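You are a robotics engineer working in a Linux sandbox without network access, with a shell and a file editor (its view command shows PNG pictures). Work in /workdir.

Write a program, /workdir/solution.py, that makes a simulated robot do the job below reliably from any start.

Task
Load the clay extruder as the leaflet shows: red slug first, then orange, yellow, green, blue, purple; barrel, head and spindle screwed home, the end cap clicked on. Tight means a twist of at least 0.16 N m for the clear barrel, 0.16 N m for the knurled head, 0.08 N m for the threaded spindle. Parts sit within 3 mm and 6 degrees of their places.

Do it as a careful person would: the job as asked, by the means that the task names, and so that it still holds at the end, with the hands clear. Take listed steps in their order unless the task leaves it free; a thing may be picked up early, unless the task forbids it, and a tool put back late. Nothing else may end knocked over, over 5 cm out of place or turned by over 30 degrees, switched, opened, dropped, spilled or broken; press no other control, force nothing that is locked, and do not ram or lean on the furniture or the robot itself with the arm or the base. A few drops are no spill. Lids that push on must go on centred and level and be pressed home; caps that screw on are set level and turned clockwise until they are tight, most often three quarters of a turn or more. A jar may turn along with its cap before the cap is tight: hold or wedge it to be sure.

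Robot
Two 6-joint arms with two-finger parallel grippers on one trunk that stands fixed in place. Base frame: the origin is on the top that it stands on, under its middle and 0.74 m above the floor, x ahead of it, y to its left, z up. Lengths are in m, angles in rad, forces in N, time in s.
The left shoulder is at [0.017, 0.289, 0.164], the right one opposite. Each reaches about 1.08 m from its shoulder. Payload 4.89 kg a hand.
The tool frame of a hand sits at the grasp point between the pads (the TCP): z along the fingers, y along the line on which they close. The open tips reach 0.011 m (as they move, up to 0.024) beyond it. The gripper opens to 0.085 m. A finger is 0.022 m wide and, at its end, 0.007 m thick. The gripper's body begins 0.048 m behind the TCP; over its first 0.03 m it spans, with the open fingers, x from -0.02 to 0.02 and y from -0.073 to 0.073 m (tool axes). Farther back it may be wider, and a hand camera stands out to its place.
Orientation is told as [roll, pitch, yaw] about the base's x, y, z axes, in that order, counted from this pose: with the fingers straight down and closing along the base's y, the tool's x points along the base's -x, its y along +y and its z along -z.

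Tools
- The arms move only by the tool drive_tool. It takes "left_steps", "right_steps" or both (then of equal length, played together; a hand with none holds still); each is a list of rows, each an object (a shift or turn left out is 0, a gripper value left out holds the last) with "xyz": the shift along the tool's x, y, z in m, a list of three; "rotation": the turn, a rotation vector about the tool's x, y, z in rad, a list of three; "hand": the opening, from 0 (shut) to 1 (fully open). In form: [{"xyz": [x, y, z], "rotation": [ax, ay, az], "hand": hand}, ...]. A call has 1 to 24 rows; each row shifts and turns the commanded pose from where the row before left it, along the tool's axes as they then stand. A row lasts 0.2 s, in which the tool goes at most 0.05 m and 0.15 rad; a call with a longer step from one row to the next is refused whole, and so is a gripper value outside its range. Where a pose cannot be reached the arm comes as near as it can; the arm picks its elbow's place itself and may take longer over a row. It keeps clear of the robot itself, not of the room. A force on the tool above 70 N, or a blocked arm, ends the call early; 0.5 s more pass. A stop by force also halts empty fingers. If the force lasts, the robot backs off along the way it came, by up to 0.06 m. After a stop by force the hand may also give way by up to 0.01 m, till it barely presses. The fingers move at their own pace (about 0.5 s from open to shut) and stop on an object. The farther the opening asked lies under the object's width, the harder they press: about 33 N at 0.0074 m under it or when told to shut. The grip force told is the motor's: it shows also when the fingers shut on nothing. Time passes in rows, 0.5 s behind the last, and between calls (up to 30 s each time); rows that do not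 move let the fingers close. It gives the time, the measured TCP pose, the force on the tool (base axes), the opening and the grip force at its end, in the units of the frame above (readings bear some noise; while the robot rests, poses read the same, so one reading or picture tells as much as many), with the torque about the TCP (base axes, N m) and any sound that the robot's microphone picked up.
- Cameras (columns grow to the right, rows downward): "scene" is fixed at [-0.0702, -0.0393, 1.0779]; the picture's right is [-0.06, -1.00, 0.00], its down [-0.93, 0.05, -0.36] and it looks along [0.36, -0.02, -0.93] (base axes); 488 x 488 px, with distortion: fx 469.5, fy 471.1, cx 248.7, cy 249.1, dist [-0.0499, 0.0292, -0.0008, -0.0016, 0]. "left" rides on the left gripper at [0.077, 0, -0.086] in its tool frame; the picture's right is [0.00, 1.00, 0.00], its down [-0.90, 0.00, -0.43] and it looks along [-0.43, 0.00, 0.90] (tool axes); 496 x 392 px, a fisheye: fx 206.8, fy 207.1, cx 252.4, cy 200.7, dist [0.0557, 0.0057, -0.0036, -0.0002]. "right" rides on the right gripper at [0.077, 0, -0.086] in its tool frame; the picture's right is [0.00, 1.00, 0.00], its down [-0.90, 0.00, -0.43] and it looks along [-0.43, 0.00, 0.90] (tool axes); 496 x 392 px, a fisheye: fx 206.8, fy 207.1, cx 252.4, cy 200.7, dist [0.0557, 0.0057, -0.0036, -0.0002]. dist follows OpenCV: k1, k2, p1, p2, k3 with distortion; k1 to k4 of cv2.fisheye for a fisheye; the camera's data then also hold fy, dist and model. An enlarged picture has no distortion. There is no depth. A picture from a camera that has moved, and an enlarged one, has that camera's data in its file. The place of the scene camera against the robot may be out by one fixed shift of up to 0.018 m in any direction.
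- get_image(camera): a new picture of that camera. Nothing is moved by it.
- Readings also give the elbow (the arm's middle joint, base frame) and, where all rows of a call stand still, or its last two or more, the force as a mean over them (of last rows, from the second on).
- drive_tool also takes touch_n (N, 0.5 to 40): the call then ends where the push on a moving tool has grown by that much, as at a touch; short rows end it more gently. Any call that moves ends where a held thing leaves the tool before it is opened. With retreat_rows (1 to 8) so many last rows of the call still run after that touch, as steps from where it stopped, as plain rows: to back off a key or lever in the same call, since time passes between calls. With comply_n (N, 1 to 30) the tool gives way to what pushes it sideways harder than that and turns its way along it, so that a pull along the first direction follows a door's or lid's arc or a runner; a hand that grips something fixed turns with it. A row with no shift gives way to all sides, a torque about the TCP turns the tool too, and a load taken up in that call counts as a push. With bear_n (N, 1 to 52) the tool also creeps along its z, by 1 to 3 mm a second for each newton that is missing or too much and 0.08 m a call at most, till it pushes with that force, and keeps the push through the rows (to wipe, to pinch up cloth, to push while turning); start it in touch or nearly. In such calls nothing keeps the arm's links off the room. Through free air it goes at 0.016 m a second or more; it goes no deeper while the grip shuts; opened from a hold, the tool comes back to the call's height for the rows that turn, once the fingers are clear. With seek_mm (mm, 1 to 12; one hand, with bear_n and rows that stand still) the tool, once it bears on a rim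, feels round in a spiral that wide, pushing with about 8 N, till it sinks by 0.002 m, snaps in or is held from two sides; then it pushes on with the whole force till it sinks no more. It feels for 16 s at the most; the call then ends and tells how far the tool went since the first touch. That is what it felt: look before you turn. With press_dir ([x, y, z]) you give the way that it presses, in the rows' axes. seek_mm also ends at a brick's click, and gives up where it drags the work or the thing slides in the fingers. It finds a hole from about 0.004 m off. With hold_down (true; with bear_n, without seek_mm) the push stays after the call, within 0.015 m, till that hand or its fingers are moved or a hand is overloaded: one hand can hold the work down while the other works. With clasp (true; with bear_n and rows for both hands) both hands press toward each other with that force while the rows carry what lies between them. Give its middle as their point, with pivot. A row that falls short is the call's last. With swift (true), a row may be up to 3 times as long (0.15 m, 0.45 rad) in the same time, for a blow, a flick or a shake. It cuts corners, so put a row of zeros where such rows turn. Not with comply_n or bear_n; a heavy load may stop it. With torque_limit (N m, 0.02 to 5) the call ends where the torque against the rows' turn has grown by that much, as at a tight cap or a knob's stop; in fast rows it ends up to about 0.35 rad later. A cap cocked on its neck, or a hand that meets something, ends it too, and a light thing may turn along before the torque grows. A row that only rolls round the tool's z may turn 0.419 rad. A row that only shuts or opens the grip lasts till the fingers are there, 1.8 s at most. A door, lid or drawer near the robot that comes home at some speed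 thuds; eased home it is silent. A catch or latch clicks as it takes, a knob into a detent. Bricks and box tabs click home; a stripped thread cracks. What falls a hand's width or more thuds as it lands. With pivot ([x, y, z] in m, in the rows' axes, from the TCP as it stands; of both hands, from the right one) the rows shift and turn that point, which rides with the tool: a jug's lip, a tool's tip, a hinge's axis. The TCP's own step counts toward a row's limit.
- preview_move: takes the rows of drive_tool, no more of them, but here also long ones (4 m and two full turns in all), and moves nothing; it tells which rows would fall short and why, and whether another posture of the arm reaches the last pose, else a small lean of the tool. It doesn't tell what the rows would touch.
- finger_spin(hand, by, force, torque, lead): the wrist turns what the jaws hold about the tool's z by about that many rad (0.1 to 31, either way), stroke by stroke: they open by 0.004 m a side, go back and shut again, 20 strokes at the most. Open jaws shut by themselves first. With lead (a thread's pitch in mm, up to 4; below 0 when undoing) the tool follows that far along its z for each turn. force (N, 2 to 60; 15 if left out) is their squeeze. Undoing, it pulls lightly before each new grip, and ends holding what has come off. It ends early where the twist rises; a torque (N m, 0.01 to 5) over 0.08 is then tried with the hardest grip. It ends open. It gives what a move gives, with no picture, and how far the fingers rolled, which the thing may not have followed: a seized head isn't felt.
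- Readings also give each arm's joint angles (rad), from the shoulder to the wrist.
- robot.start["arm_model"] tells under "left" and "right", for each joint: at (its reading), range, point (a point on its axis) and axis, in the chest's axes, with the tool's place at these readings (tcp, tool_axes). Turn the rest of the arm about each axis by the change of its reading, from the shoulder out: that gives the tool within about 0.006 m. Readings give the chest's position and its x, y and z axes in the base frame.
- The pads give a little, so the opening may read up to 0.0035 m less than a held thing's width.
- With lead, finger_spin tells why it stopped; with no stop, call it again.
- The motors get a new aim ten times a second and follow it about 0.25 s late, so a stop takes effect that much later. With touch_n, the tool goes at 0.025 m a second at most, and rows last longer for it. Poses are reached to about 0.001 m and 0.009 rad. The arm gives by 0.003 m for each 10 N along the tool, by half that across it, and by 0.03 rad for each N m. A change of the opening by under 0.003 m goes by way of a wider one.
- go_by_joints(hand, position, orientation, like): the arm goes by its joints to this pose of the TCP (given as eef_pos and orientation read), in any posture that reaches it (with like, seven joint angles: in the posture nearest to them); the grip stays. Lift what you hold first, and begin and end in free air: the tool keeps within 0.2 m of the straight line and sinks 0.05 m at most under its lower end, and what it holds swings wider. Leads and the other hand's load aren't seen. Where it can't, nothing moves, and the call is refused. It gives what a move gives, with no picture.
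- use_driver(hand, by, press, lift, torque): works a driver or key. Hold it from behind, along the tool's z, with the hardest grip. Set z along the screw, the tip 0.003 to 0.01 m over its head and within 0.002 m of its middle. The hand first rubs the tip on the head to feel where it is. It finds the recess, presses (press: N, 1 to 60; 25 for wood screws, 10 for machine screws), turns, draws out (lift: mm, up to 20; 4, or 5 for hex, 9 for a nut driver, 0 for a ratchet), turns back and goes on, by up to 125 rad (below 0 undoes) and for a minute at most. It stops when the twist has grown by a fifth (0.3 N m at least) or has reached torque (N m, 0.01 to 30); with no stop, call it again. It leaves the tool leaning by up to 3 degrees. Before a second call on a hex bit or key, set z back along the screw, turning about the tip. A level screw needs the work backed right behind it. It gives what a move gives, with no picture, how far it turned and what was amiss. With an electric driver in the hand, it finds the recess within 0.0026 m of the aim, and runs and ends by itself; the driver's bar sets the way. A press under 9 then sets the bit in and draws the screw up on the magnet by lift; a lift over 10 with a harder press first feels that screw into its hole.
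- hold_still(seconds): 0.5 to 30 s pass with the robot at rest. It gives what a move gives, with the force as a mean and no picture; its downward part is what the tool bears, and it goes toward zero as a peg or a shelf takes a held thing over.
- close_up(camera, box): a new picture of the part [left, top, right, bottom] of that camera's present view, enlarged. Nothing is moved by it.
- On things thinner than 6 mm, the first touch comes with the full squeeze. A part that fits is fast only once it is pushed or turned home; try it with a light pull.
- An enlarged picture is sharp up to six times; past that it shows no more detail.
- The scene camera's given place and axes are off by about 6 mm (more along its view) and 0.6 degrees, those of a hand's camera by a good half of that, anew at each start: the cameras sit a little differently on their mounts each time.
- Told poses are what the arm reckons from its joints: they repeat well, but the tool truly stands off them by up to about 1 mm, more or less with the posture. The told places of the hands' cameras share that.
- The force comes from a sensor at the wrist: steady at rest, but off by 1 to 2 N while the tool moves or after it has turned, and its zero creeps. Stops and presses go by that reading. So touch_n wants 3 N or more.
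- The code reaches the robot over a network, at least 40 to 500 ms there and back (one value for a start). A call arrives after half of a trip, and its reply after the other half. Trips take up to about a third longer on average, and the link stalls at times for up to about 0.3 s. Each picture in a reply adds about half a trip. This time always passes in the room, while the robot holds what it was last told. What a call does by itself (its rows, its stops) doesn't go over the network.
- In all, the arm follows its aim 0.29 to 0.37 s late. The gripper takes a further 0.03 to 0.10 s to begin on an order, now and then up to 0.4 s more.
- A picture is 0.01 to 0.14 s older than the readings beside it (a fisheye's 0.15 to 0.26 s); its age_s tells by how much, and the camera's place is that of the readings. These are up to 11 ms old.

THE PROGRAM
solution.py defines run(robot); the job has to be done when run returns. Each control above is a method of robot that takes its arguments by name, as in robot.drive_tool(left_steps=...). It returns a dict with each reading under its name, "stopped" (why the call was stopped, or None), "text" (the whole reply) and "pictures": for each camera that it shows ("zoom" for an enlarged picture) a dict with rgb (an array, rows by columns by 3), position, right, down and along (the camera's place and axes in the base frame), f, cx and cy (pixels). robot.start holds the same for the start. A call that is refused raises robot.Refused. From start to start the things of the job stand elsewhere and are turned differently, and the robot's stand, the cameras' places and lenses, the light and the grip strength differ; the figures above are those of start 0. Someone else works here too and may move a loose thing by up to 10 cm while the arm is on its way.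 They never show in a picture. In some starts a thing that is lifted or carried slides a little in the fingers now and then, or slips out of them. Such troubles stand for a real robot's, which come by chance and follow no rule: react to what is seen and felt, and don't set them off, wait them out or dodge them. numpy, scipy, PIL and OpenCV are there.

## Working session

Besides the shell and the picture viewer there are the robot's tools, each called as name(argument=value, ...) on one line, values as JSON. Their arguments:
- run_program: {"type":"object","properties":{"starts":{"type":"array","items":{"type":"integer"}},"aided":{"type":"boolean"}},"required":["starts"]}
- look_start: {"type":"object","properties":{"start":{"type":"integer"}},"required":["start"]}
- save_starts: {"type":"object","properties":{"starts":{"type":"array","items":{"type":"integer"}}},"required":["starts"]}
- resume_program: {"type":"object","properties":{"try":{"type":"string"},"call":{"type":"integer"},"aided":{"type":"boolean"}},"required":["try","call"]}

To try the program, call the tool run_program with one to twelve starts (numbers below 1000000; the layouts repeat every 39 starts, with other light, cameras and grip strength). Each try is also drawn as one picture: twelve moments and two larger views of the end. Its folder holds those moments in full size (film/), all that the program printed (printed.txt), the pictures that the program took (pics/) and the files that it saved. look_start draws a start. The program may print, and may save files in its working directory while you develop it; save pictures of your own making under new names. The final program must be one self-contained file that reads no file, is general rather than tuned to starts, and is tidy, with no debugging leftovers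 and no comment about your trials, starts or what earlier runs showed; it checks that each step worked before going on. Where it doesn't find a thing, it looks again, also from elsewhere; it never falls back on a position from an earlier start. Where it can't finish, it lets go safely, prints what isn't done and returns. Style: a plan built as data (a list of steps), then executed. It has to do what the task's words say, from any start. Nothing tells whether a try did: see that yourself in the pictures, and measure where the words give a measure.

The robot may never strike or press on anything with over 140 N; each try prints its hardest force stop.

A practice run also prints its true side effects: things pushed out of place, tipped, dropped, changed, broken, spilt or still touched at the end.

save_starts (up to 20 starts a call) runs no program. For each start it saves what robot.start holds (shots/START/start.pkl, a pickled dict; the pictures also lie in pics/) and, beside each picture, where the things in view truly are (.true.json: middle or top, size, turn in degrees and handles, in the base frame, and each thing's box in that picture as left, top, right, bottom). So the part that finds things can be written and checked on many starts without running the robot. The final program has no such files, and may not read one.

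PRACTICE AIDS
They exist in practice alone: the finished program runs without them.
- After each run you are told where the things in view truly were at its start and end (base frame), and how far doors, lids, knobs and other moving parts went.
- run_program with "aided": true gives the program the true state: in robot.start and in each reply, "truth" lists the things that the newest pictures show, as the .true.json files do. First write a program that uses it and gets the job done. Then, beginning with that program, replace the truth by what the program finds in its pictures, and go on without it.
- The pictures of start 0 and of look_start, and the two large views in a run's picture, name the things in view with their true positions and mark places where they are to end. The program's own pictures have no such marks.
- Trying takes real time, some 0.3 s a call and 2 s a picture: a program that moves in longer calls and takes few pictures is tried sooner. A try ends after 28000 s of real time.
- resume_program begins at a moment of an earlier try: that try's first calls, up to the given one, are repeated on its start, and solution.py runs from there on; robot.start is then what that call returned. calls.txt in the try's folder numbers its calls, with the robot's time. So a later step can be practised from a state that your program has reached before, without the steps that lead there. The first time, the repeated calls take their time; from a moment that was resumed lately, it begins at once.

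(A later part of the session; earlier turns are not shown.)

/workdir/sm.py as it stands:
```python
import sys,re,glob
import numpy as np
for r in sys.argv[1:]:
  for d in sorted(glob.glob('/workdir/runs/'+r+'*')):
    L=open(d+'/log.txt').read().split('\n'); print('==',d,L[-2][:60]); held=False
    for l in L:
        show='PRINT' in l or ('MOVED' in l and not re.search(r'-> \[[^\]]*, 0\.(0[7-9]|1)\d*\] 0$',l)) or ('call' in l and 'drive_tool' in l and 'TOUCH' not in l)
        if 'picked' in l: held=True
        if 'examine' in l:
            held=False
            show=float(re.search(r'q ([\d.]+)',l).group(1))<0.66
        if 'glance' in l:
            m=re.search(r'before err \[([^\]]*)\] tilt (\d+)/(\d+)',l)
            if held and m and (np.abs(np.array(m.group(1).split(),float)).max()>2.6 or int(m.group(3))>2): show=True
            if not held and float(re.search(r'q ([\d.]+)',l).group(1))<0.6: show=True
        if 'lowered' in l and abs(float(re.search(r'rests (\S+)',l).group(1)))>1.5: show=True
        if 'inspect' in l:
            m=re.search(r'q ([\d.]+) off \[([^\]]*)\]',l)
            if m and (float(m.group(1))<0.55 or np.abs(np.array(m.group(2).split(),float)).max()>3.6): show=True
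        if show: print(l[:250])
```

run_program(starts=[1,2,4,5,7,8,9,11,12,15,21,22], aided=true)

```text
start 1: the program crashed; ended at 142 s after 68 calls; force stops 0; side effects: none; picture: runs/025_start1/film.png
truly, at the start (base frame, m): brass die middle [0.364, 0.114, 0.006], turned 26.0 degrees; seal ring middle [0.377, -0.01, 0.004], turned 129.0 degrees; red clay slug middle [0.152, -0.298, 0.009], turned 87.0 degrees; orange clay slug middle [0.253, -0.436, 0.006], turned 64.0 degrees; yellow clay slug middle [0.125, -0.152, 0.006], turned 129.0 degrees; green clay slug middle [0.518, -0.289, 0.006], turned 54.0 degrees; blue clay slug middle [0.145, -0.089, 0.006], turned -102.0 degrees; purple clay slug middle [0.396, -0.076, 0.006], turned 83.0 degrees; white piston middle [0.377, 0.228, 0.008], turned 106.0 degrees; hand wheel middle [0.422, -0.172, 0.006], turned -80.0 degrees; clear barrel middle [0.034, -0.129, 0.056], turned -43.0 degrees; knurled head middle [0.202, 0.084, 0.011], turned 71.0 degrees; threaded spindle middle [0.331, -0.24, 0.058], turned -105.0 degrees; teal end cap middle [0.081, 0.098, 0.008], turned -154.0 degrees; extruder leaflet middle [0.572, -0.043, 0.133], turned -91.0 degrees; drilled pine block middle [0.331, -0.24, 0.018], turned -105.0 degrees
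truly, at the end (base frame, m): brass die middle [0.364, 0.114, 0.006], turned 26.0 degrees; seal ring middle [0.377, -0.01, 0.004], turned 129.0 degrees; red clay slug middle [0.152, -0.298, 0.009], turned 87.0 degrees; orange clay slug middle [0.253, -0.436, 0.006], turned 64.0 degrees; yellow clay slug middle [0.125, -0.152, 0.006], turned 129.0 degrees; green clay slug middle [0.518, -0.289, 0.006], turned 54.0 degrees; blue clay slug middle [0.145, -0.089, 0.006], turned -102.0 degrees; purple clay slug middle [0.396, -0.076, 0.006], turned 83.0 degrees; white piston middle [0.377, 0.228, 0.008], turned 106.0 degrees; hand wheel middle [0.422, -0.172, 0.006], turned -80.0 degrees; clear barrel middle [0.034, -0.129, 0.056], turned -43.0 degrees; knurled head middle [0.202, 0.084, 0.011], turned 71.0 degrees; threaded spindle middle [0.331, -0.24, 0.058], turned -105.0 degrees; teal end cap middle [0.081, 0.098, 0.008], turned -154.0 degrees; white glazed tile middle [0.219, -0.271, 0.003], turned -94.0 degrees; drilled pine block middle [0.331, -0.24, 0.018], turned -105.0 degrees
Traceback (most recent call last):
  File "solution.py", line 1303, in run
    _run(_Spy(robot))
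    ~~~~^^^^^^^^^^^^^
  File "solution.py", line 1236, in run
    fitter.make_room()
    ~~~~~~~~~~~~~~~~^^
  File "solution.py", line 1137, in make_room
    self.hand.pick(step.part)
    ~~~~~~~~~~~~~~^^^^^^^^^^^
  File "solution.py", line 1286, in g
    r=f(self,*a,**k); after(self,r,*a,**k); return r
  File "solution.py", line 1018, in pick
    raise Trouble(f'the fingers met something on the way to the {part.name}')
<run_path>.Trouble: the fingers met something on the way to the red slug

start 2: the program ran to its end; ended at 1122 s after 566 calls; force stops 0; side effects: none; picture: runs/025_start2/film.png
truly, at the start (base frame, m): brass die middle [0.419, -0.149, 0.006], turned -123.0 degrees; seal ring middle [0.123, -0.043, 0.004], turned -18.0 degrees; red clay slug middle [0.469, -0.07, 0.006], turned -161.0 degrees; orange clay slug middle [0.129, 0.058, 0.006], turned 50.0 degrees; yellow clay slug middle [0.414, 0.001, 0.006], turned -69.0 degrees; green clay slug middle [0.377, -0.339, 0.006], turned -155.0 degrees; blue clay slug middle [0.326, 0.014, 0.006], turned 132.0 degrees; purple clay slug middle [0.321, -0.257, 0.012], turned 16.0 degrees; white piston middle [0.342, 0.218, 0.008], turned -140.0 degrees; hand wheel middle [0.465, -0.384, 0.006], turned -108.0 degrees; clear barrel middle [0.251, 0.05, 0.056], turned 38.0 degrees; knurled head middle [0.407, 0.071, 0.011], turned -49.0 degrees; threaded spindle middle [0.423, -0.237, 0.058], turned -79.0 degrees; teal end cap middle [0.147, 0.115, 0.008], turned -179.0 degrees; extruder leaflet middle [0.615, -0.108, 0.133], turned -88.0 degrees; drilled pine block middle [0.423, -0.237, 0.018], turned -79.0 degrees
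truly, at the end (base frame, m): brass die middle [0.31, -0.1, 0.065], turned -107.0 degrees; seal ring middle [0.31, -0.1, 0.066], turned -48.0 degrees; red clay slug middle [0.31, -0.1, 0.076], turned -163.0 degrees; orange clay slug middle [0.31, -0.1, 0.088], turned 16.0 degrees; yellow clay slug middle [0.309, -0.1, 0.1], turned -76.0 degrees; green clay slug middle [0.311, -0.1, 0.112], turned -107.0 degrees; blue clay slug middle [0.309, -0.1, 0.124], turned 113.0 degrees; purple clay slug middle [0.31, -0.1, 0.136], turned 55.0 degrees; white piston middle [0.31, -0.1, 0.15], turned -171.0 degrees; hand wheel middle [0.311, -0.1, 0.25], turned -64.0 degrees; clear barrel middle [0.31, -0.1, 0.108], turned 28.0 degrees; knurled head middle [0.31, -0.1, 0.164], turned -55.0 degrees; threaded spindle middle [0.31, -0.1, 0.213], turned -45.0 degrees; teal end cap middle [0.31, -0.1, 0.264], turned 151.0 degrees; drilled pine block middle [0.423, -0.237, 0.018], turned -79.0 degrees; white glazed tile middle [0.247, -0.315, 0.003], turned -114.0 degrees

start 4: the program ran to its end; ended at 1119 s after 605 calls; force stops 0; side effects: none; picture: runs/025_start4/film.png
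truly, at the start (base frame, m): brass die middle [0.023, -0.156, 0.006], turned 117.0 degrees; seal ring middle [0.3, 0.199, 0.004], turned -110.0 degrees; red clay slug middle [0.138, -0.209, 0.012], turned 44.0 degrees; orange clay slug middle [0.164, -0.04, 0.006], turned 87.0 degrees; yellow clay slug middle [0.393, -0.061, 0.006], turned -25.0 degrees; green clay slug middle [0.311, -0.422, 0.006], turned -18.0 degrees; blue clay slug middle [0.216, -0.386, 0.006], turned 76.0 degrees; purple clay slug middle [0.3, -0.145, 0.006], turned 133.0 degrees; white piston middle [0.232, 0.114, 0.008], turned 91.0 degrees; hand wheel middle [0.415, -0.328, 0.006], turned -170.0 degrees; clear barrel middle [0.228, 0.184, 0.056], turned -88.0 degrees; knurled head middle [0.377, 0.01, 0.011], turned -28.0 degrees; threaded spindle middle [0.377, -0.211, 0.058], turned -113.0 degrees; teal end cap middle [0.26, 0.052, 0.008], turned 15.0 degrees; extruder leaflet middle [0.568, -0.02, 0.133], turned -92.0 degrees; drilled pine block middle [0.377, -0.211, 0.018], turned -113.0 degrees
truly, at the end (base frame, m): brass die middle [0.26, -0.05, 0.065], turned 87.0 degrees; seal ring middle [0.26, -0.05, 0.066], turned -126.0 degrees; red clay slug middle [0.26, -0.051, 0.076], turned 34.0 degrees; orange clay slug middle [0.259, -0.05, 0.088], turned 72.0 degrees; yellow clay slug middle [0.26, -0.051, 0.1], turned -17.0 degrees; green clay slug middle [0.261, -0.051, 0.112], turned 70.0 degrees; blue clay slug middle [0.259, -0.05, 0.124], turned 151.0 degrees; purple clay slug middle [0.26, -0.05, 0.136], turned 144.0 degrees; white piston middle [0.26, -0.05, 0.15], turned 74.0 degrees; hand wheel middle [0.26, -0.05, 0.25], turned -127.0 degrees; clear barrel middle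 [0.26, -0.05, 0.108], turned -98.0 degrees; knurled head middle [0.26, -0.05, 0.164], turned -23.0 degrees; threaded spindle middle [0.26, -0.05, 0.213], turned -80.0 degrees; teal end cap middle [0.26, -0.05, 0.264], turned 60.0 degrees; extruder leaflet middle [0.568, -0.02, 0.133], turned -92.0 degrees; drilled pine block middle [0.377, -0.211, 0.018], turned -113.0 degrees

start 5: the program ran to its end; ended at 1088 s after 592 calls; force stops 0; side effects: none; picture: runs/025_start5/film.png
truly, at the start (base frame, m): brass die middle [0.083, -0.144, 0.006], turned -101.0 degrees; seal ring middle [0.093, -0.065, 0.004], turned 29.0 degrees; red clay slug middle [0.185, -0.083, 0.006], turned 17.0 degrees; orange clay slug middle [0.079, -0.267, 0.006], turned 104.0 degrees; yellow clay slug middle [0.304, -0.392, 0.006], turned -175.0 degrees; green clay slug middle [0.147, -0.021, 0.006], turned 165.0 degrees; blue clay slug middle [0.105, -0.197, 0.006], turned 82.0 degrees; purple clay slug middle [0.097, 0.018, 0.006], turned -88.0 degrees; white piston middle [0.258, 0.123, 0.008], turned 4.0 degrees; hand wheel middle [0.378, -0.344, 0.006], turned 164.0 degrees; clear barrel middle [0.16, 0.145, 0.056], turned 67.0 degrees; knurled head middle [0.359, 0.028, 0.011], turned 112.0 degrees; threaded spindle middle [0.373, -0.149, 0.058], turned -79.0 degrees; teal end cap middle [0.233, 0.203, 0.008], turned 0.0 degrees; extruder leaflet middle [0.526, -0.088, 0.133], turned -90.0 degrees; drilled pine block middle [0.373, -0.149, 0.018], turned -79.0 degrees
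truly, at the end (base frame, m): brass die middle [0.26, -0.05, 0.065], turned -116.0 degrees; seal ring middle [0.26, -0.05, 0.066], turned 14.0 degrees; red clay slug middle [0.259, -0.05, 0.076], turned 7.0 degrees; orange clay slug middle [0.26, -0.051, 0.088], turned 101.0 degrees; yellow clay slug middle [0.26, -0.049, 0.1], turned -96.0 degrees; green clay slug middle [0.26, -0.049, 0.112], turned 148.0 degrees; blue clay slug middle [0.26, -0.05, 0.124], turned 80.0 degrees; purple clay slug middle [0.26, -0.049, 0.136], turned -119.0 degrees; white piston middle [0.26, -0.05, 0.15], turned -11.0 degrees; hand wheel middle [0.26, -0.049, 0.25], turned -136.0 degrees; clear barrel middle [0.26, -0.05, 0.108], turned 37.0 degrees; knurled head middle [0.26, -0.05, 0.164], turned 110.0 degrees; threaded spindle middle [0.26, -0.05, 0.213], turned -62.0 degrees; teal end cap middle [0.26, -0.05, 0.264], turned -15.0 degrees; extruder leaflet middle [0.526, -0.088, 0.133], turned -90.0 degrees; drilled pine block middle [0.373, -0.149, 0.018], turned -79.0 degrees

start 7: the program ran to its end; ended at 1321 s after 623 calls; force stops 0; side effects: none; picture: runs/025_start7/film.png
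truly, at the start (base frame, m): brass die middle [0.274, 0.267, 0.006], turned 80.0 degrees; seal ring middle [0.405, -0.061, 0.004], turned -31.0 degrees; red clay slug middle [0.348, -0.123, 0.006], turned 62.0 degrees; orange clay slug middle [0.213, -0.046, 0.01], turned -82.0 degrees; yellow clay slug middle [0.22, -0.412, 0.006], turned 88.0 degrees; green clay slug middle [0.129, -0.228, 0.006], turned 127.0 degrees; blue clay slug middle [0.347, 0.044, 0.006], turned 73.0 degrees; purple clay slug middle [0.281, -0.103, 0.014], turned -82.0 degrees; white piston middle [0.295, 0.044, 0.008], turned 135.0 degrees; hand wheel middle [0.359, -0.278, 0.006], turned 80.0 degrees; clear barrel middle [0.057, 0.189, 0.056], turned -57.0 degrees; knurled head middle [0.405, 0.217, 0.011], turned 116.0 degrees; threaded spindle middle [0.354, -0.184, 0.058], turned -83.0 degrees; teal end cap middle [0.335, 0.155, 0.008], turned -176.0 degrees; extruder leaflet middle [0.553, -0.033, 0.133], turned -87.0 degrees; drilled pine block middle [0.354, -0.184, 0.018], turned -83.0 degrees
truly, at the end (base frame, m): brass die middle [0.26, -0.05, 0.065], turned 65.0 degrees; seal ring middle [0.26, -0.05, 0.066], turned -16.0 degrees; red clay slug middle [0.259, -0.05, 0.076], turned 84.0 degrees; orange clay slug middle [0.26, -0.05, 0.088], turned -110.0 degrees; blue clay slug middle [0.26, -0.05, 0.124], turned 75.0 degrees; purple clay slug middle [0.26, -0.051, 0.136], turned -55.0 degrees; white piston middle [0.26, -0.05, 0.15], turned 133.0 degrees; hand wheel middle [0.26, -0.05, 0.25], turned 125.0 degrees; clear barrel middle [0.26, -0.05, 0.108], turned -87.0 degrees; knurled head middle [0.26, -0.05, 0.164], turned 101.0 degrees; threaded spindle middle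 [0.26, -0.05, 0.213], turned -49.0 degrees; teal end cap middle [0.26, -0.05, 0.264], turned 157.0 degrees; drilled pine block middle [0.355, -0.184, 0.018], turned -83.0 degrees; extruder leaflet middle [0.553, -0.033, 0.133], turned -87.0 degrees; white glazed tile middle [0.23, -0.25, 0.003], turned -90.0 degrees
the fingers missed the end cap

start 8: the program ran to its end; ended at 1212 s after 591 calls; force stops 0; side effects: none; picture: runs/025_start8/film.png
truly, at the start (base frame, m): brass die middle [0.166, -0.044, 0.006], turned -14.0 degrees; seal ring middle [0.348, -0.107, 0.004], turned -94.0 degrees; red clay slug middle [0.412, -0.228, 0.006], turned 42.0 degrees; orange clay slug middle [0.4, -0.312, 0.006], turned -45.0 degrees; yellow clay slug middle [0.225, -0.164, 0.012], turned -109.0 degrees; green clay slug middle [0.076, -0.104, 0.006], turned -18.0 degrees; blue clay slug middle [0.134, -0.253, 0.012], turned 14.0 degrees; purple clay slug middle [0.428, -0.08, 0.006], turned 76.0 degrees; white piston middle [0.361, 0.046, 0.008], turned 149.0 degrees; hand wheel middle [0.31, -0.314, 0.006], turned 51.0 degrees; clear barrel middle [0.199, 0.213, 0.017], turned -108.0 degrees; knurled head middle [0.345, 0.218, 0.011], turned 178.0 degrees; threaded spindle middle [0.312, -0.191, 0.058], turned -114.0 degrees; teal end cap middle [0.28, 0.102, 0.008], turned -30.0 degrees; extruder leaflet middle [0.563, -0.042, 0.133], turned -89.0 degrees; drilled pine block middle [0.312, -0.191, 0.018], turned -114.0 degrees
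truly, at the end (base frame, m): brass die middle [0.26, -0.05, 0.065], turned -30.0 degrees; seal ring middle [0.26, -0.05, 0.066], turned -79.0 degrees; red clay slug middle [0.26, -0.05, 0.076], turned 67.0 degrees; orange clay slug middle [0.26, -0.049, 0.088], turned -1.0 degrees; yellow clay slug middle [0.26, -0.049, 0.1], turned -100.0 degrees; green clay slug middle [0.26, -0.05, 0.112], turned -37.0 degrees; blue clay slug middle [0.259, -0.05, 0.124], turned 18.0 degrees; purple clay slug middle [0.26, -0.049, 0.136], turned 92.0 degrees; white piston middle [0.26, -0.05, 0.15], turned 149.0 degrees; hand wheel middle [0.26, -0.05, 0.25], turned 95.0 degrees; clear barrel middle [0.26, -0.05, 0.108], turned 97.0 degrees; knurled head middle [0.26, -0.05, 0.164], turned 162.0 degrees; threaded spindle middle [0.26, -0.05, 0.213], turned -81.0 degrees; teal end cap middle [0.26, -0.05, 0.264], turned -45.0 degrees; white glazed tile middle [0.17, -0.214, 0.003], turned -90.0 degrees; drilled pine block middle [0.312, -0.191, 0.018], turned -114.0 degrees

start 9: the program crashed; ended at 222 s after 134 calls; force stops 0; side effects: none; picture: runs/025_start9/film.png
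truly, at the start (base frame, m): brass die middle [0.488, -0.215, 0.006], turned -69.0 degrees; seal ring middle [0.268, 0.116, 0.004], turned 165.0 degrees; red clay slug middle [0.442, -0.106, 0.006], turned 1.0 degrees; orange clay slug middle [0.264, -0.062, 0.011], turned 99.0 degrees; yellow clay slug middle [0.437, -0.399, 0.006], turned -46.0 degrees; green clay slug middle [0.343, -0.37, 0.01], turned 131.0 degrees; blue clay slug middle [0.104, -0.225, 0.006], turned -23.0 degrees; purple clay slug middle [0.255, -0.136, 0.006], turned 60.0 degrees; white piston middle [0.469, -0.043, 0.008], turned 151.0 degrees; hand wheel middle [0.412, -0.32, 0.006], turned 73.0 degrees; clear barrel middle [0.186, -0.02, 0.056], turned -130.0 degrees; knurled head middle [0.337, -0.008, 0.011], turned 42.0 degrees; threaded spindle middle [0.39, -0.209, 0.058], turned -97.0 degrees; teal end cap middle [0.128, 0.206, 0.008], turned 53.0 degrees; extruder leaflet middle [0.624, -0.13, 0.133], turned -91.0 degrees; drilled pine block middle [0.39, -0.209, 0.018], turned -97.0 degrees
truly, at the end (base frame, m): brass die middle [0.488, -0.215, 0.006], turned -69.0 degrees; seal ring middle [0.268, 0.116, 0.004], turned 165.0 degrees; red clay slug middle [0.442, -0.106, 0.006], turned 1.0 degrees; orange clay slug middle [0.201, -0.12, 0.006], turned 102.0 degrees; yellow clay slug middle [0.437, -0.399, 0.006], turned -46.0 degrees; green clay slug middle [0.343, -0.37, 0.01], turned 131.0 degrees; blue clay slug middle [0.1, -0.159, 0.006], turned -24.0 degrees; purple clay slug middle [0.255, -0.136, 0.006], turned 60.0 degrees; white piston middle [0.469, -0.043, 0.008], turned 151.0 degrees; hand wheel middle [0.412, -0.32, 0.006], turned 73.0 degrees; clear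 barrel middle [0.186, -0.02, 0.056], turned -130.0 degrees; knurled head middle [0.337, -0.008, 0.011], turned 42.0 degrees; threaded spindle middle [0.39, -0.209, 0.058], turned -97.0 degrees; teal end cap middle [0.128, 0.206, 0.008], turned 53.0 degrees; drilled pine block middle [0.39, -0.209, 0.018], turned -97.0 degrees; white glazed tile middle [0.28, -0.3, 0.003], turned -90.0 degrees
Traceback (most recent call last):
  File "solution.py", line 1303, in run
    _run(_Spy(robot))
    ~~~~^^^^^^^^^^^^^
  File "solution.py", line 1236, in run
    fitter.make_room()
    ~~~~~~~~~~~~~~~~^^
  File "solution.py", line 1137, in make_room
    self.hand.pick(step.part)
    ~~~~~~~~~~~~~~^^^^^^^^^^^
  File "solution.py", line 1286, in g
    r=f(self,*a,**k); after(self,r,*a,**k); return r
  File "solution.py", line 1018, in pick
    raise Trouble(f'the fingers met something on the way to the {part.name}')
<run_path>.Trouble: the fingers met something on the way to the purple slug

start 11: the program ran to its end; ended at 1163 s after 629 calls; force stops 0; side effects: none; picture: runs/025_start11/film.png
truly, at the start (base frame, m): brass die middle [0.294, 0.191, 0.006], turned -118.0 degrees; seal ring middle [0.206, -0.108, 0.004], turned -117.0 degrees; red clay slug middle [0.258, -0.129, 0.011], turned 89.0 degrees; orange clay slug middle [0.433, -0.34, 0.006], turned 103.0 degrees; yellow clay slug middle [0.375, 0.034, 0.006], turned -11.0 degrees; green clay slug middle [0.132, -0.17, 0.006], turned -32.0 degrees; blue clay slug middle [0.431, -0.122, 0.006], turned -72.0 degrees; purple clay slug middle [0.392, -0.167, 0.006], turned -69.0 degrees; white piston middle [0.116, -0.079, 0.008], turned -49.0 degrees; hand wheel middle [0.451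, -0.454, 0.006], turned -139.0 degrees; clear barrel middle [0.411, 0.169, 0.056], turned -178.0 degrees; knurled head middle [0.06, 0.093, 0.011], turned 5.0 degrees; threaded spindle middle [0.409, -0.243, 0.058], turned -103.0 degrees; teal end cap middle [0.298, 0.247, 0.008], turned -130.0 degrees; extruder leaflet middle [0.594, -0.076, 0.133], turned -92.0 degrees; drilled pine block middle [0.409, -0.243, 0.018], turned -103.0 degrees
truly, at the end (base frame, m): brass die middle [0.31, -0.1, 0.065], turned -148.0 degrees; seal ring middle [0.309, -0.1, 0.066], turned -131.0 degrees; red clay slug middle [0.311, -0.1, 0.076], turned -81.0 degrees; orange clay slug middle [0.311, -0.1, 0.088], turned 155.0 degrees; yellow clay slug middle [0.311, -0.099, 0.1], turned -30.0 degrees; blue clay slug middle [0.311, -0.099, 0.124], turned -62.0 degrees; purple clay slug middle [0.309, -0.1, 0.136], turned -55.0 degrees; hand wheel middle [0.31, -0.1, 0.25], turned -79.0 degrees; clear barrel middle [0.31, -0.1, 0.108], turned 167.0 degrees; knurled head middle [0.31, -0.1, 0.164], turned -25.0 degrees; threaded spindle middle [0.31, -0.1, 0.213], turned -71.0 degrees; teal end cap middle [0.31, -0.1, 0.264], turned -160.0 degrees; drilled pine block middle [0.409, -0.243, 0.018], turned -103.0 degrees; white glazed tile middle [0.28, -0.3, 0.003], turned -90.0 degrees; extruder leaflet middle [0.594, -0.076, 0.133], turned -92.0 degrees; gear cover middle [0.28, 0.33, 0.013], turned -90.0 degrees

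start 12: the program ran to its end; ended at 1005 s after 570 calls; force stops 0; side effects: none; picture: runs/025_start12/film.png
truly, at the start (base frame, m): brass die middle [0.103, 0.16, 0.006], turned 42.0 degrees; seal ring middle [0.393, -0.024, 0.004], turned 116.0 degrees; red clay slug middle [0.302, 0.101, 0.006], turned -134.0 degrees; orange clay slug middle [0.123, -0.065, 0.006], turned 31.0 degrees; yellow clay slug middle [0.016, -0.164, 0.006], turned -167.0 degrees; green clay slug middle [0.089, -0.128, 0.006], turned -154.0 degrees; blue clay slug middle [0.271, 0.018, 0.01], turned -113.0 degrees; purple clay slug middle [0.207, -0.049, 0.006], turned -152.0 degrees; white piston middle [0.202, 0.285, 0.008], turned 6.0 degrees; hand wheel middle [0.113, 0.013, 0.006], turned 176.0 degrees; clear barrel middle [0.377, -0.107, 0.056], turned -133.0 degrees; knurled head middle [0.253, 0.269, 0.011], turned -74.0 degrees; threaded spindle middle [0.347, -0.176, 0.058], turned -86.0 degrees; teal end cap middle [0.262, 0.193, 0.008], turned 116.0 degrees; extruder leaflet middle [0.564, -0.034, 0.133], turned -91.0 degrees; drilled pine block middle [0.347, -0.176, 0.018], turned -86.0 degrees
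truly, at the end (base frame, m): seal ring middle [0.26, -0.049, 0.066], turned 131.0 degrees; red clay slug middle [0.261, -0.049, 0.076], turned -141.0 degrees; blue clay slug middle [0.26, -0.05, 0.124], turned -146.0 degrees; purple clay slug middle [0.26, -0.05, 0.136], turned -154.0 degrees; white piston middle [0.26, -0.05, 0.15], turned -24.0 degrees; hand wheel middle [0.261, -0.05, 0.25], turned 147.0 degrees; clear barrel middle [0.26, -0.05, 0.108], turned -118.0 degrees; knurled head middle [0.26, -0.05, 0.164], turned -91.0 degrees; threaded spindle middle [0.26, -0.05, 0.213], turned -55.0 degrees; teal end cap middle [0.26, -0.05, 0.264], turned 101.0 degrees; drilled pine block middle [0.347, -0.176, 0.018], turned -86.0 degrees; white glazed tile middle [0.23, -0.25, 0.003], turned -90.0 degrees; extruder leaflet middle [0.564, -0.034, 0.133], turned -91.0 degrees

start 15: the program ran to its end; ended at 1111 s after 588 calls; force stops 0; side effects: none; picture: runs/025_start15/film.png
truly, at the start (base frame, m): brass die middle [0.431, -0.087, 0.006], turned -97.0 degrees; seal ring middle [0.195, -0.129, 0.004], turned -131.0 degrees; red clay slug middle [0.105, 0.006, 0.006], turned 46.0 degrees; orange clay slug middle [0.389, 0.001, 0.006], turned -121.0 degrees; yellow clay slug middle [0.327, -0.334, 0.006], turned -129.0 degrees; green clay slug middle [0.132, -0.224, 0.01], turned 135.0 degrees; blue clay slug middle [0.296, -0.149, 0.006], turned 2.0 degrees; purple clay slug middle [0.283, 0.067, 0.006], turned 16.0 degrees; white piston middle [0.218, 0.102, 0.008], turned 112.0 degrees; hand wheel middle [0.377, -0.244, 0.006], turned 175.0 degrees; clear barrel middle [0.368, 0.304, 0.056], turned 11.0 degrees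; knurled head middle [0.08, -0.115, 0.011], turned -41.0 degrees; threaded spindle middle [0.357, -0.144, 0.058], turned -59.0 degrees; teal end cap middle [0.436, -0.001, 0.008], turned 40.0 degrees; extruder leaflet middle [0.57, -0.062, 0.133], turned -90.0 degrees; drilled pine block middle [0.357, -0.144, 0.018], turned -59.0 degrees
truly, at the end (base frame, m): brass die middle [0.26, -0.05, 0.065], turned -82.0 degrees; seal ring middle [0.261, -0.05, 0.066], turned -131.0 degrees; orange clay slug middle [0.26, -0.049, 0.088], turned -126.0 degrees; yellow clay slug middle [0.26, -0.05, 0.1], turned -78.0 degrees; blue clay slug middle [0.261, -0.05, 0.124], turned 23.0 degrees; purple clay slug middle [0.259, -0.05, 0.136], turned -1.0 degrees; white piston middle [0.26, -0.05, 0.15], turned 98.0 degrees; hand wheel middle [0.26, -0.05, 0.25], turned -156.0 degrees; clear barrel middle [0.26, -0.05, 0.108], turned -3.0 degrees; knurled head middle [0.26, -0.05, 0.164], turned -55.0 degrees; threaded spindle middle [0.26, -0.05, 0.213], turned -41.0 degrees; teal end cap middle [0.26, -0.05, 0.264], turned 59.0 degrees; drilled pine block middle [0.357, -0.144, 0.018], turned -59.0 degrees; white glazed tile middle [0.198, -0.259, 0.003], turned -84.0 degrees; extruder leaflet middle [0.57, -0.062, 0.133], turned -90.0 degrees

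start 21: the program ran to its end; ended at 1330 s after 610 calls; force stops 0; side effects: none; picture: runs/025_start21/film.png
truly, at the start (base frame, m): brass die middle [0.357, 0.053, 0.006], turned -143.0 degrees; seal ring middle [0.105, 0.245, 0.004], turned -127.0 degrees; red clay slug middle [0.213, -0.003, 0.01], turned -67.0 degrees; orange clay slug middle [0.098, -0.041, 0.006], turned 122.0 degrees; yellow clay slug middle [0.406, 0.06, 0.006], turned 58.0 degrees; green clay slug middle [0.41, -0.038, 0.006], turned 137.0 degrees; blue clay slug middle [0.098, -0.175, 0.006], turned 127.0 degrees; purple clay slug middle [0.358, -0.126, 0.006], turned 99.0 degrees; white piston middle [0.026, 0.111, 0.008], turned -50.0 degrees; hand wheel middle [0.332, -0.328, 0.006], turned 87.0 degrees; clear barrel middle [0.329, 0.332, 0.056], turned 39.0 degrees; knurled head middle [0.126, -0.116, 0.011], turned -70.0 degrees; threaded spindle middle [0.341, -0.228, 0.058], turned -79.0 degrees; teal end cap middle [0.094, 0.007, 0.008], turned 167.0 degrees; extruder leaflet middle [0.556, 0.023, 0.133], turned -89.0 degrees; drilled pine block middle [0.341, -0.228, 0.018], turned -79.0 degrees
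truly, at the end (base frame, m): brass die middle [0.26, -0.05, 0.065], turned -143.0 degrees; seal ring middle [0.26, -0.05, 0.066], turned -157.0 degrees; red clay slug middle [0.26, -0.049, 0.076], turned -128.0 degrees; orange clay slug middle [0.259, -0.05, 0.088], turned 107.0 degrees; yellow clay slug middle [0.261, -0.049, 0.1], turned 54.0 degrees; green clay slug middle [0.26, -0.051, 0.112], turned 147.0 degrees; blue clay slug middle [0.26, -0.05, 0.124], turned 127.0 degrees; purple clay slug middle [0.26, -0.049, 0.136], turned 113.0 degrees; white piston middle [0.26, -0.049, 0.15], turned -80.0 degrees; hand wheel middle [0.26, -0.05, 0.25], turned 132.0 degrees; clear barrel middle [0.26, -0.05, 0.108], turned 25.0 degrees; knurled head middle [0.26, -0.05, 0.164], turned -88.0 degrees; threaded spindle middle [0.26, -0.05, 0.213], turned -50.0 degrees; teal end cap middle [0.26, -0.05, 0.264], turned 138.0 degrees; white glazed tile middle [0.23, -0.25, 0.003], turned -90.0 degrees; drilled pine block middle [0.341, -0.228, 0.018], turned -79.0 degrees

start 22: the program ran to its end; ended at 1103 s after 607 calls; force stops 0; side effects: none; picture: runs/025_start22/film.png
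truly, at the start (base frame, m): brass die middle [0.164, -0.329, 0.006], turned -39.0 degrees; seal ring middle [0.19, -0.228, 0.004], turned 18.0 degrees; red clay slug middle [0.232, -0.102, 0.006], turned 156.0 degrees; orange clay slug middle [0.271, -0.199, 0.014], turned -6.0 degrees; yellow clay slug middle [0.459, -0.276, 0.006], turned -120.0 degrees; green clay slug middle [0.235, -0.403, 0.012], turned 163.0 degrees; blue clay slug middle [0.153, -0.135, 0.006], turned 59.0 degrees; purple clay slug middle [0.409, -0.216, 0.006], turned 76.0 degrees; white piston middle [0.063, -0.102, 0.008], turned -47.0 degrees; hand wheel middle [0.363, -0.54, 0.006], turned 171.0 degrees; clear barrel middle [0.317, 0.016, 0.056], turned -161.0 degrees; knurled head middle [0.434, 0.051, 0.011], turned -30.0 degrees; threaded spindle middle [0.428, -0.354, 0.058], turned -81.0 degrees; teal end cap middle [0.172, 0.004, 0.008], turned 157.0 degrees; extruder leaflet middle [0.609, -0.191, 0.133], turned -88.0 degrees; drilled pine block middle [0.428, -0.354, 0.018], turned -81.0 degrees
truly, at the end (base frame, m): brass die middle [0.31, -0.2, 0.065], turned -21.0 degrees; seal ring middle [0.31, -0.2, 0.066], turned -27.0 degrees; red clay slug middle [0.31, -0.2, 0.076], turned 131.0 degrees; orange clay slug middle [0.311, -0.2, 0.088], turned 2.0 degrees; yellow clay slug middle [0.31, -0.2, 0.1], turned -107.0 degrees; green clay slug middle [0.311, -0.199, 0.112], turned -154.0 degrees; blue clay slug middle [0.31, -0.2, 0.124], turned 22.0 degrees; purple clay slug middle [0.311, -0.201, 0.136], turned 74.0 degrees; white piston middle [0.31, -0.2, 0.15], turned -87.0 degrees; hand wheel middle [0.31, -0.2, 0.25], turned -129.0 degrees; clear barrel middle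 [0.31, -0.2, 0.108], turned 171.0 degrees; knurled head middle [0.31, -0.2, 0.164], turned -45.0 degrees; threaded spindle middle [0.31, -0.2, 0.213], turned -50.0 degrees; teal end cap middle [0.31, -0.2, 0.264], turned 116.0 degrees; extruder leaflet middle [0.609, -0.191, 0.133], turned -88.0 degrees; drilled pine block middle [0.428, -0.354, 0.018], turned -81.0 degrees
```

```bash
cd /workdir && ls && cat build.sh && wc -l src/*.py && python3 sm.py 025 | head -150
```

```text
build.sh
dev
last.sh
mont.py
pics
runs
shots
sm.py
solution.py
src
src_bak1
start0
tmp
#!/bin/bash
cd /workdir; cat src/k0.py src/kp.py src/k1.py src/k2.py src/k3.py src/k4.py $(ls src/k5.py src/k6.py 2>/dev/null) "$@" > solution.py; python3 -m py_compile solution.py && rm -rf __pycache__
  142 src/k0.py
  180 src/k1.py
   89 src/k2.py
  205 src/k3.py
  134 src/k4.py
  243 src/k5.py
  155 src/k6.py
   99 src/kp.py
 1247 total
== /workdir/runs/025_start1  141.6    call 68 drive_tool [ 0.1515 -0.2867  0.0313] F [0.
== /workdir/runs/025_start11 1162.8 DONE end cap call 629 cpu 86
  38.0    MOVED thumb nut [0.315, 0.407, 0.009] -> [0.245, 0.407, 0.009] 0
 104.3   examine spindle pic 17 q 0.23 [0.5182 0.0311 0.0364] err [ 78.8 275.1 -19.4] tilt 94/0 z [0.006, 0.109]
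 243.0    MOVED thumb nut [0.245, 0.407, 0.009] -> [0.315, 0.407, 0.009] 0
 267.8   lowered call 153 face-rests 1.8 xy [-0.5  0.2]
 284.1   examine seal ring pic 40 q 0.34 [ 0.5164 -0.041   0.0349] err [306.4  67.   30.9] tilt 90/0 z [0.0, 0.008]
 297.1   examine seal ring pic 43 q 0.41 [ 0.6006 -0.0676  0.0663] err [394.8  36.4  62. ] tilt 85/0 z [0.0, 0.008]
 307.5   examine seal ring pic 45 q 0.37 [ 0.5104 -0.0369  0.0473] err [300.4  71.1  43.2] tilt 87/0 z [0.0, 0.008]
 316.3   examine seal ring pic 47 q 0.24 [ 0.6122 -0.1186  0.0368] err [402.2 -10.5  32.3] tilt 81/0 z [0.0, 0.008]
 347.4    MOVED thumb nut [0.315, 0.407, 0.009] -> [0.245, 0.407, 0.009] 0
 394.3    MOVED thumb nut [0.245, 0.407, 0.009] -> [0.315, 0.407, 0.009] 0
 826.9    MOVED thumb nut [0.315, 0.407, 0.009] -> [0.245, 0.407, 0.009] 0
1124.3    MOVED thumb nut [0.245, 0.407, 0.009] -> [0.315, 0.407, 0.009] 0
== /workdir/runs/025_start12 1004.7 DONE end cap call 570 cpu 65
  35.1    MOVED thumb nut [0.265, 0.457, 0.009] -> [0.195, 0.457, 0.009] 0
 564.5    MOVED thumb nut [0.195, 0.457, 0.009] -> [0.265, 0.457, 0.009] 0
 647.2    MOVED thumb nut [0.265, 0.457, 0.009] -> [0.195, 0.457, 0.009] 0
 693.2    MOVED thumb nut [0.195, 0.457, 0.009] -> [0.265, 0.457, 0.009] 0
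 924.9    MOVED thumb nut [0.265, 0.457, 0.009] -> [0.195, 0.457, 0.009] 0
 969.7    MOVED thumb nut [0.195, 0.457, 0.009] -> [0.265, 0.457, 0.009] 0
== /workdir/runs/025_start15 1111.1 DONE end cap call 588 cpu 67
  38.4    MOVED thumb nut [0.265, 0.457, 0.009] -> [0.195, 0.457, 0.009] 0
  95.6    MOVED thumb nut [0.195, 0.457, 0.009] -> [0.265, 0.457, 0.009] 0
 269.3    MOVED seal ring [0.195, -0.129, 0.004] -> [0.153, -0.146, 0.004] 0
 269.3   examine seal ring pic 34 q 0.23 [ 0.192  -0.1262 -0.0452] err [ 39.   19.9 -53.2] tilt 0/0 z [0.0, 0.008]
 928.2   glance spindle pic 99 q 0.37 moved [1.8 0.2 0. ] before err [-0.   0.1  3.2] tilt 0/0 z [0.196, 0.3] | after err [-0.3 -1.6  3.2] til
 938.0    call 516 drive_tool [ 0.2591 -0.0504  0.2693] F [1.5, 1.7, 0.3] op 0.0216 the right tool went since the first touch: [-0.0006, -0.0006, -0.0001] | stopped in row 3 : it sank and bears again, or is held from two sides; the commanded pose is 
 938.0   lowered call 516 face-rests 3.1 xy [-0.2 -0.2]
== /workdir/runs/025_start2 1121.7 DONE end cap call 566 cpu 73
  42.0    MOVED thumb nut [0.315, 0.407, 0.009] -> [0.245, 0.407, 0.009] 0
 113.1   examine spindle pic 17 q 0.23 [ 0.5421 -0.0355 -0.1304] err [  89.2  195.6 -188.1] tilt 90/0 z [0.006, 0.109]
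 136.9   examine spindle pic 20 q 0.19 [0.6557 0.0324 0.0646] err [233.8 269.2 -23.9] tilt 1/0 z [0.006, 0.109]
 664.9   inspect blue slug pic 76 q 0.65 off [-0.6 -0.3 -8.3] err [ 0.6 -0.5 -8.3] tilt 0/0 z [0.118, 0.13] [0.309, -0.1, 0.124]
 716.4    MOVED thumb nut [0.245, 0.407, 0.009] -> [0.315, 0.407, 0.009] 0
1075.6    MOVED thumb nut [0.315, 0.407, 0.009] -> [0.245, 0.407, 0.009] 0
== /workdir/runs/025_start21 1328.8 DONE end cap call 610 cpu 74
 110.0    MOVED thumb nut [0.195, 0.457, 0.009] -> [0.265, 0.457, 0.009] 0
 277.2    MOVED thumb nut [0.265, 0.457, 0.009] -> [0.195, 0.457, 0.009] 0
 456.8    MOVED thumb nut [0.195, 0.457, 0.009] -> [0.265, 0.457, 0.009] 0
 900.1    MOVED thumb nut [0.265, 0.457, 0.009] -> [0.195, 0.457, 0.009] 0
== /workdir/runs/025_start22 1103.2 DONE end cap call 607 cpu 67
  37.7    MOVED thumb nut [0.315, 0.307, 0.009] -> [0.245, 0.307, 0.009] 0
  96.5    MOVED thumb nut [0.245, 0.307, 0.009] -> [0.315, 0.307, 0.009] 0
 171.5    MOVED thumb nut [0.315, 0.307, 0.009] -> [0.245, 0.307, 0.009] 0
 353.4    MOVED thumb nut [0.245, 0.307, 0.009] -> [0.315, 0.307, 0.009] 0
 483.3    MOVED thumb nut [0.315, 0.307, 0.009] -> [0.245, 0.307, 0.009] 0
 684.8   inspect blue slug pic 80 q 0.66 off [-0.5 -0.4 -7.6] err [-0.2 -0.1 -7.6] tilt 1/0 z [0.118, 0.13] [0.31, -0.2, 0.124]
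 782.2    MOVED thumb nut [0.245, 0.307, 0.009] -> [0.315, 0.307, 0.009] 0
1065.8    MOVED thumb nut [0.315, 0.307, 0.009] -> [0.245, 0.307, 0.009] 0
== /workdir/runs/025_start4 1118.9 DONE end cap call 605 cpu 65
  38.8    MOVED thumb nut [0.265, 0.457, 0.009] -> [0.195, 0.457, 0.009] 0
  96.7    MOVED thumb nut [0.195, 0.457, 0.009] -> [0.265, 0.457, 0.009] 0
 344.7    MOVED thumb nut [0.265, 0.457, 0.009] -> [0.195, 0.457, 0.009] 0
 500.9    call 270 drive_tool [ 0.261  -0.0497  0.188 ] F [0.1, -0.3, 0.3] op 0.0374 heard: thud
 690.8   inspect blue slug pic 77 q 0.66 off [-0.6 -0.4 -8.1] err [ 1.  -0.1 -8.1] tilt 2/0 z [0.118, 0.13] [0.259, -0.05, 0.124]
 733.8   inspect purple slug pic 83 q 0.56 off [ 0.6 -0.3 -7.2] err [ 0.  -0.  -7.1] tilt 3/0 z [0.13, 0.142] [0.261, -0.05, 0.136]
 737.9    MOVED thumb nut [0.195, 0.457, 0.009] -> [0.265, 0.457, 0.009] 0
== /workdir/runs/025_start5 1088.0 DONE end cap call 592 cpu 66
  39.3    MOVED thumb nut [0.265, 0.457, 0.009] -> [0.195, 0.457, 0.009] 0
 670.5    MOVED thumb nut [0.195, 0.457, 0.009] -> [0.265, 0.457, 0.009] 0
 712.9    MOVED thumb nut [0.265, 0.457, 0.009] -> [0.195, 0.457, 0.009] 0
1045.5    MOVED thumb nut [0.195, 0.457, 0.009] -> [0.265, 0.457, 0.009] 0
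== /workdir/runs/025_start7 1320.0 DONE end cap call 623 cpu 69
  44.7    MOVED thumb nut [0.265, 0.457, 0.009] -> [0.195, 0.457, 0.009] 0
 299.9    MOVED thumb nut [0.195, 0.457, 0.009] -> [0.265, 0.457, 0.009] 0
 404.0    MOVED thumb nut [0.265, 0.457, 0.009] -> [0.195, 0.457, 0.009] 0
 799.1   inspect blue slug pic 77 q 0.66 off [-0.1 -0.4 -8.3] err [ 0.2 -0.5 -8.3] tilt 2/0 z [0.118, 0.13] [0.26, -0.05, 0.124]
 917.6    MOVED thumb nut [0.195, 0.457, 0.009] -> [0.265, 0.457, 0.009] 0
1249.9 PRINT the fingers missed the end cap
1258.1    MOVED teal end cap [0.335, 0.155, 0.008] -> [0.315, 0.211, 0.008] 0
1262.3   examine end cap pic 112 q 0.00 [0.3394 0.161  0.0595] err [ 17.7 -50.4  48.2] tilt 63/0 z [0.0, 0.015]
== /workdir/runs/025_start8 1211.8 DONE end cap call 591 cpu 100
  40.5    MOVED thumb nut [0.265, 0.457, 0.009] -> [0.195, 0.457, 0.009] 0
 102.3   examine barrel pic 15 q 0.32 [ 0.3814 -0.1927  0.0145] err [ 237.9 -405.1   -2. ] tilt 90/93 z [-0.013, 0.046]
 165.8    MOVED thumb nut [0.195, 0.457, 0.009] -> [0.265, 0.457, 0.009] 0
 169.6    MOVED thumb nut [0.265, 0.457, 0.009] -> [0.195, 0.457, 0.009] 0
 227.4    MOVED thumb nut [0.195, 0.457, 0.009] -> [0.265, 0.457, 0.009] 0
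 346.5    MOVED thumb nut [0.265, 0.457, 0.009] -> [0.195, 0.457, 0.009] 0
 350.2   examine barrel pic 46 q 0.64 [0.2517 0.1949 0.0164] err [-0.7 -3.2  2.3] tilt 92/93 z [-0.013, 0.046]
 365.6    MOVED thumb nut [0.195, 0.457, 0.009] -> [0.265, 0.457, 0.009] 0
 393.3    MOVED thumb nut [0.265, 0.457, 0.009] -> [0.195, 0.457, 0.009] 0
 401.3    MOVED thumb nut [0.195, 0.457, 0.009] -> [0.265, 0.457, 0.009] 0
 539.3    call 258 drive_tool [ 0.2602 -0.0517  0.1872] F [0.1, -0.1, -0.2] op 0.0368 heard: thud
== /workdir/runs/025_start9  221.6    call 134 drive_tool [ 0.255  -0.1365  0.0304] F [-
  36.1    MOVED thumb nut [0.315, 0.407, 0.009] -> [0.245, 0.407, 0.009] 0
 100.5   examine spindle pic 17 q 0.26 [ 0.4844 -0.0423  0.047 ] err [116.1 188.  -13.6] tilt 85/0 z [0.006, 0.109]
```

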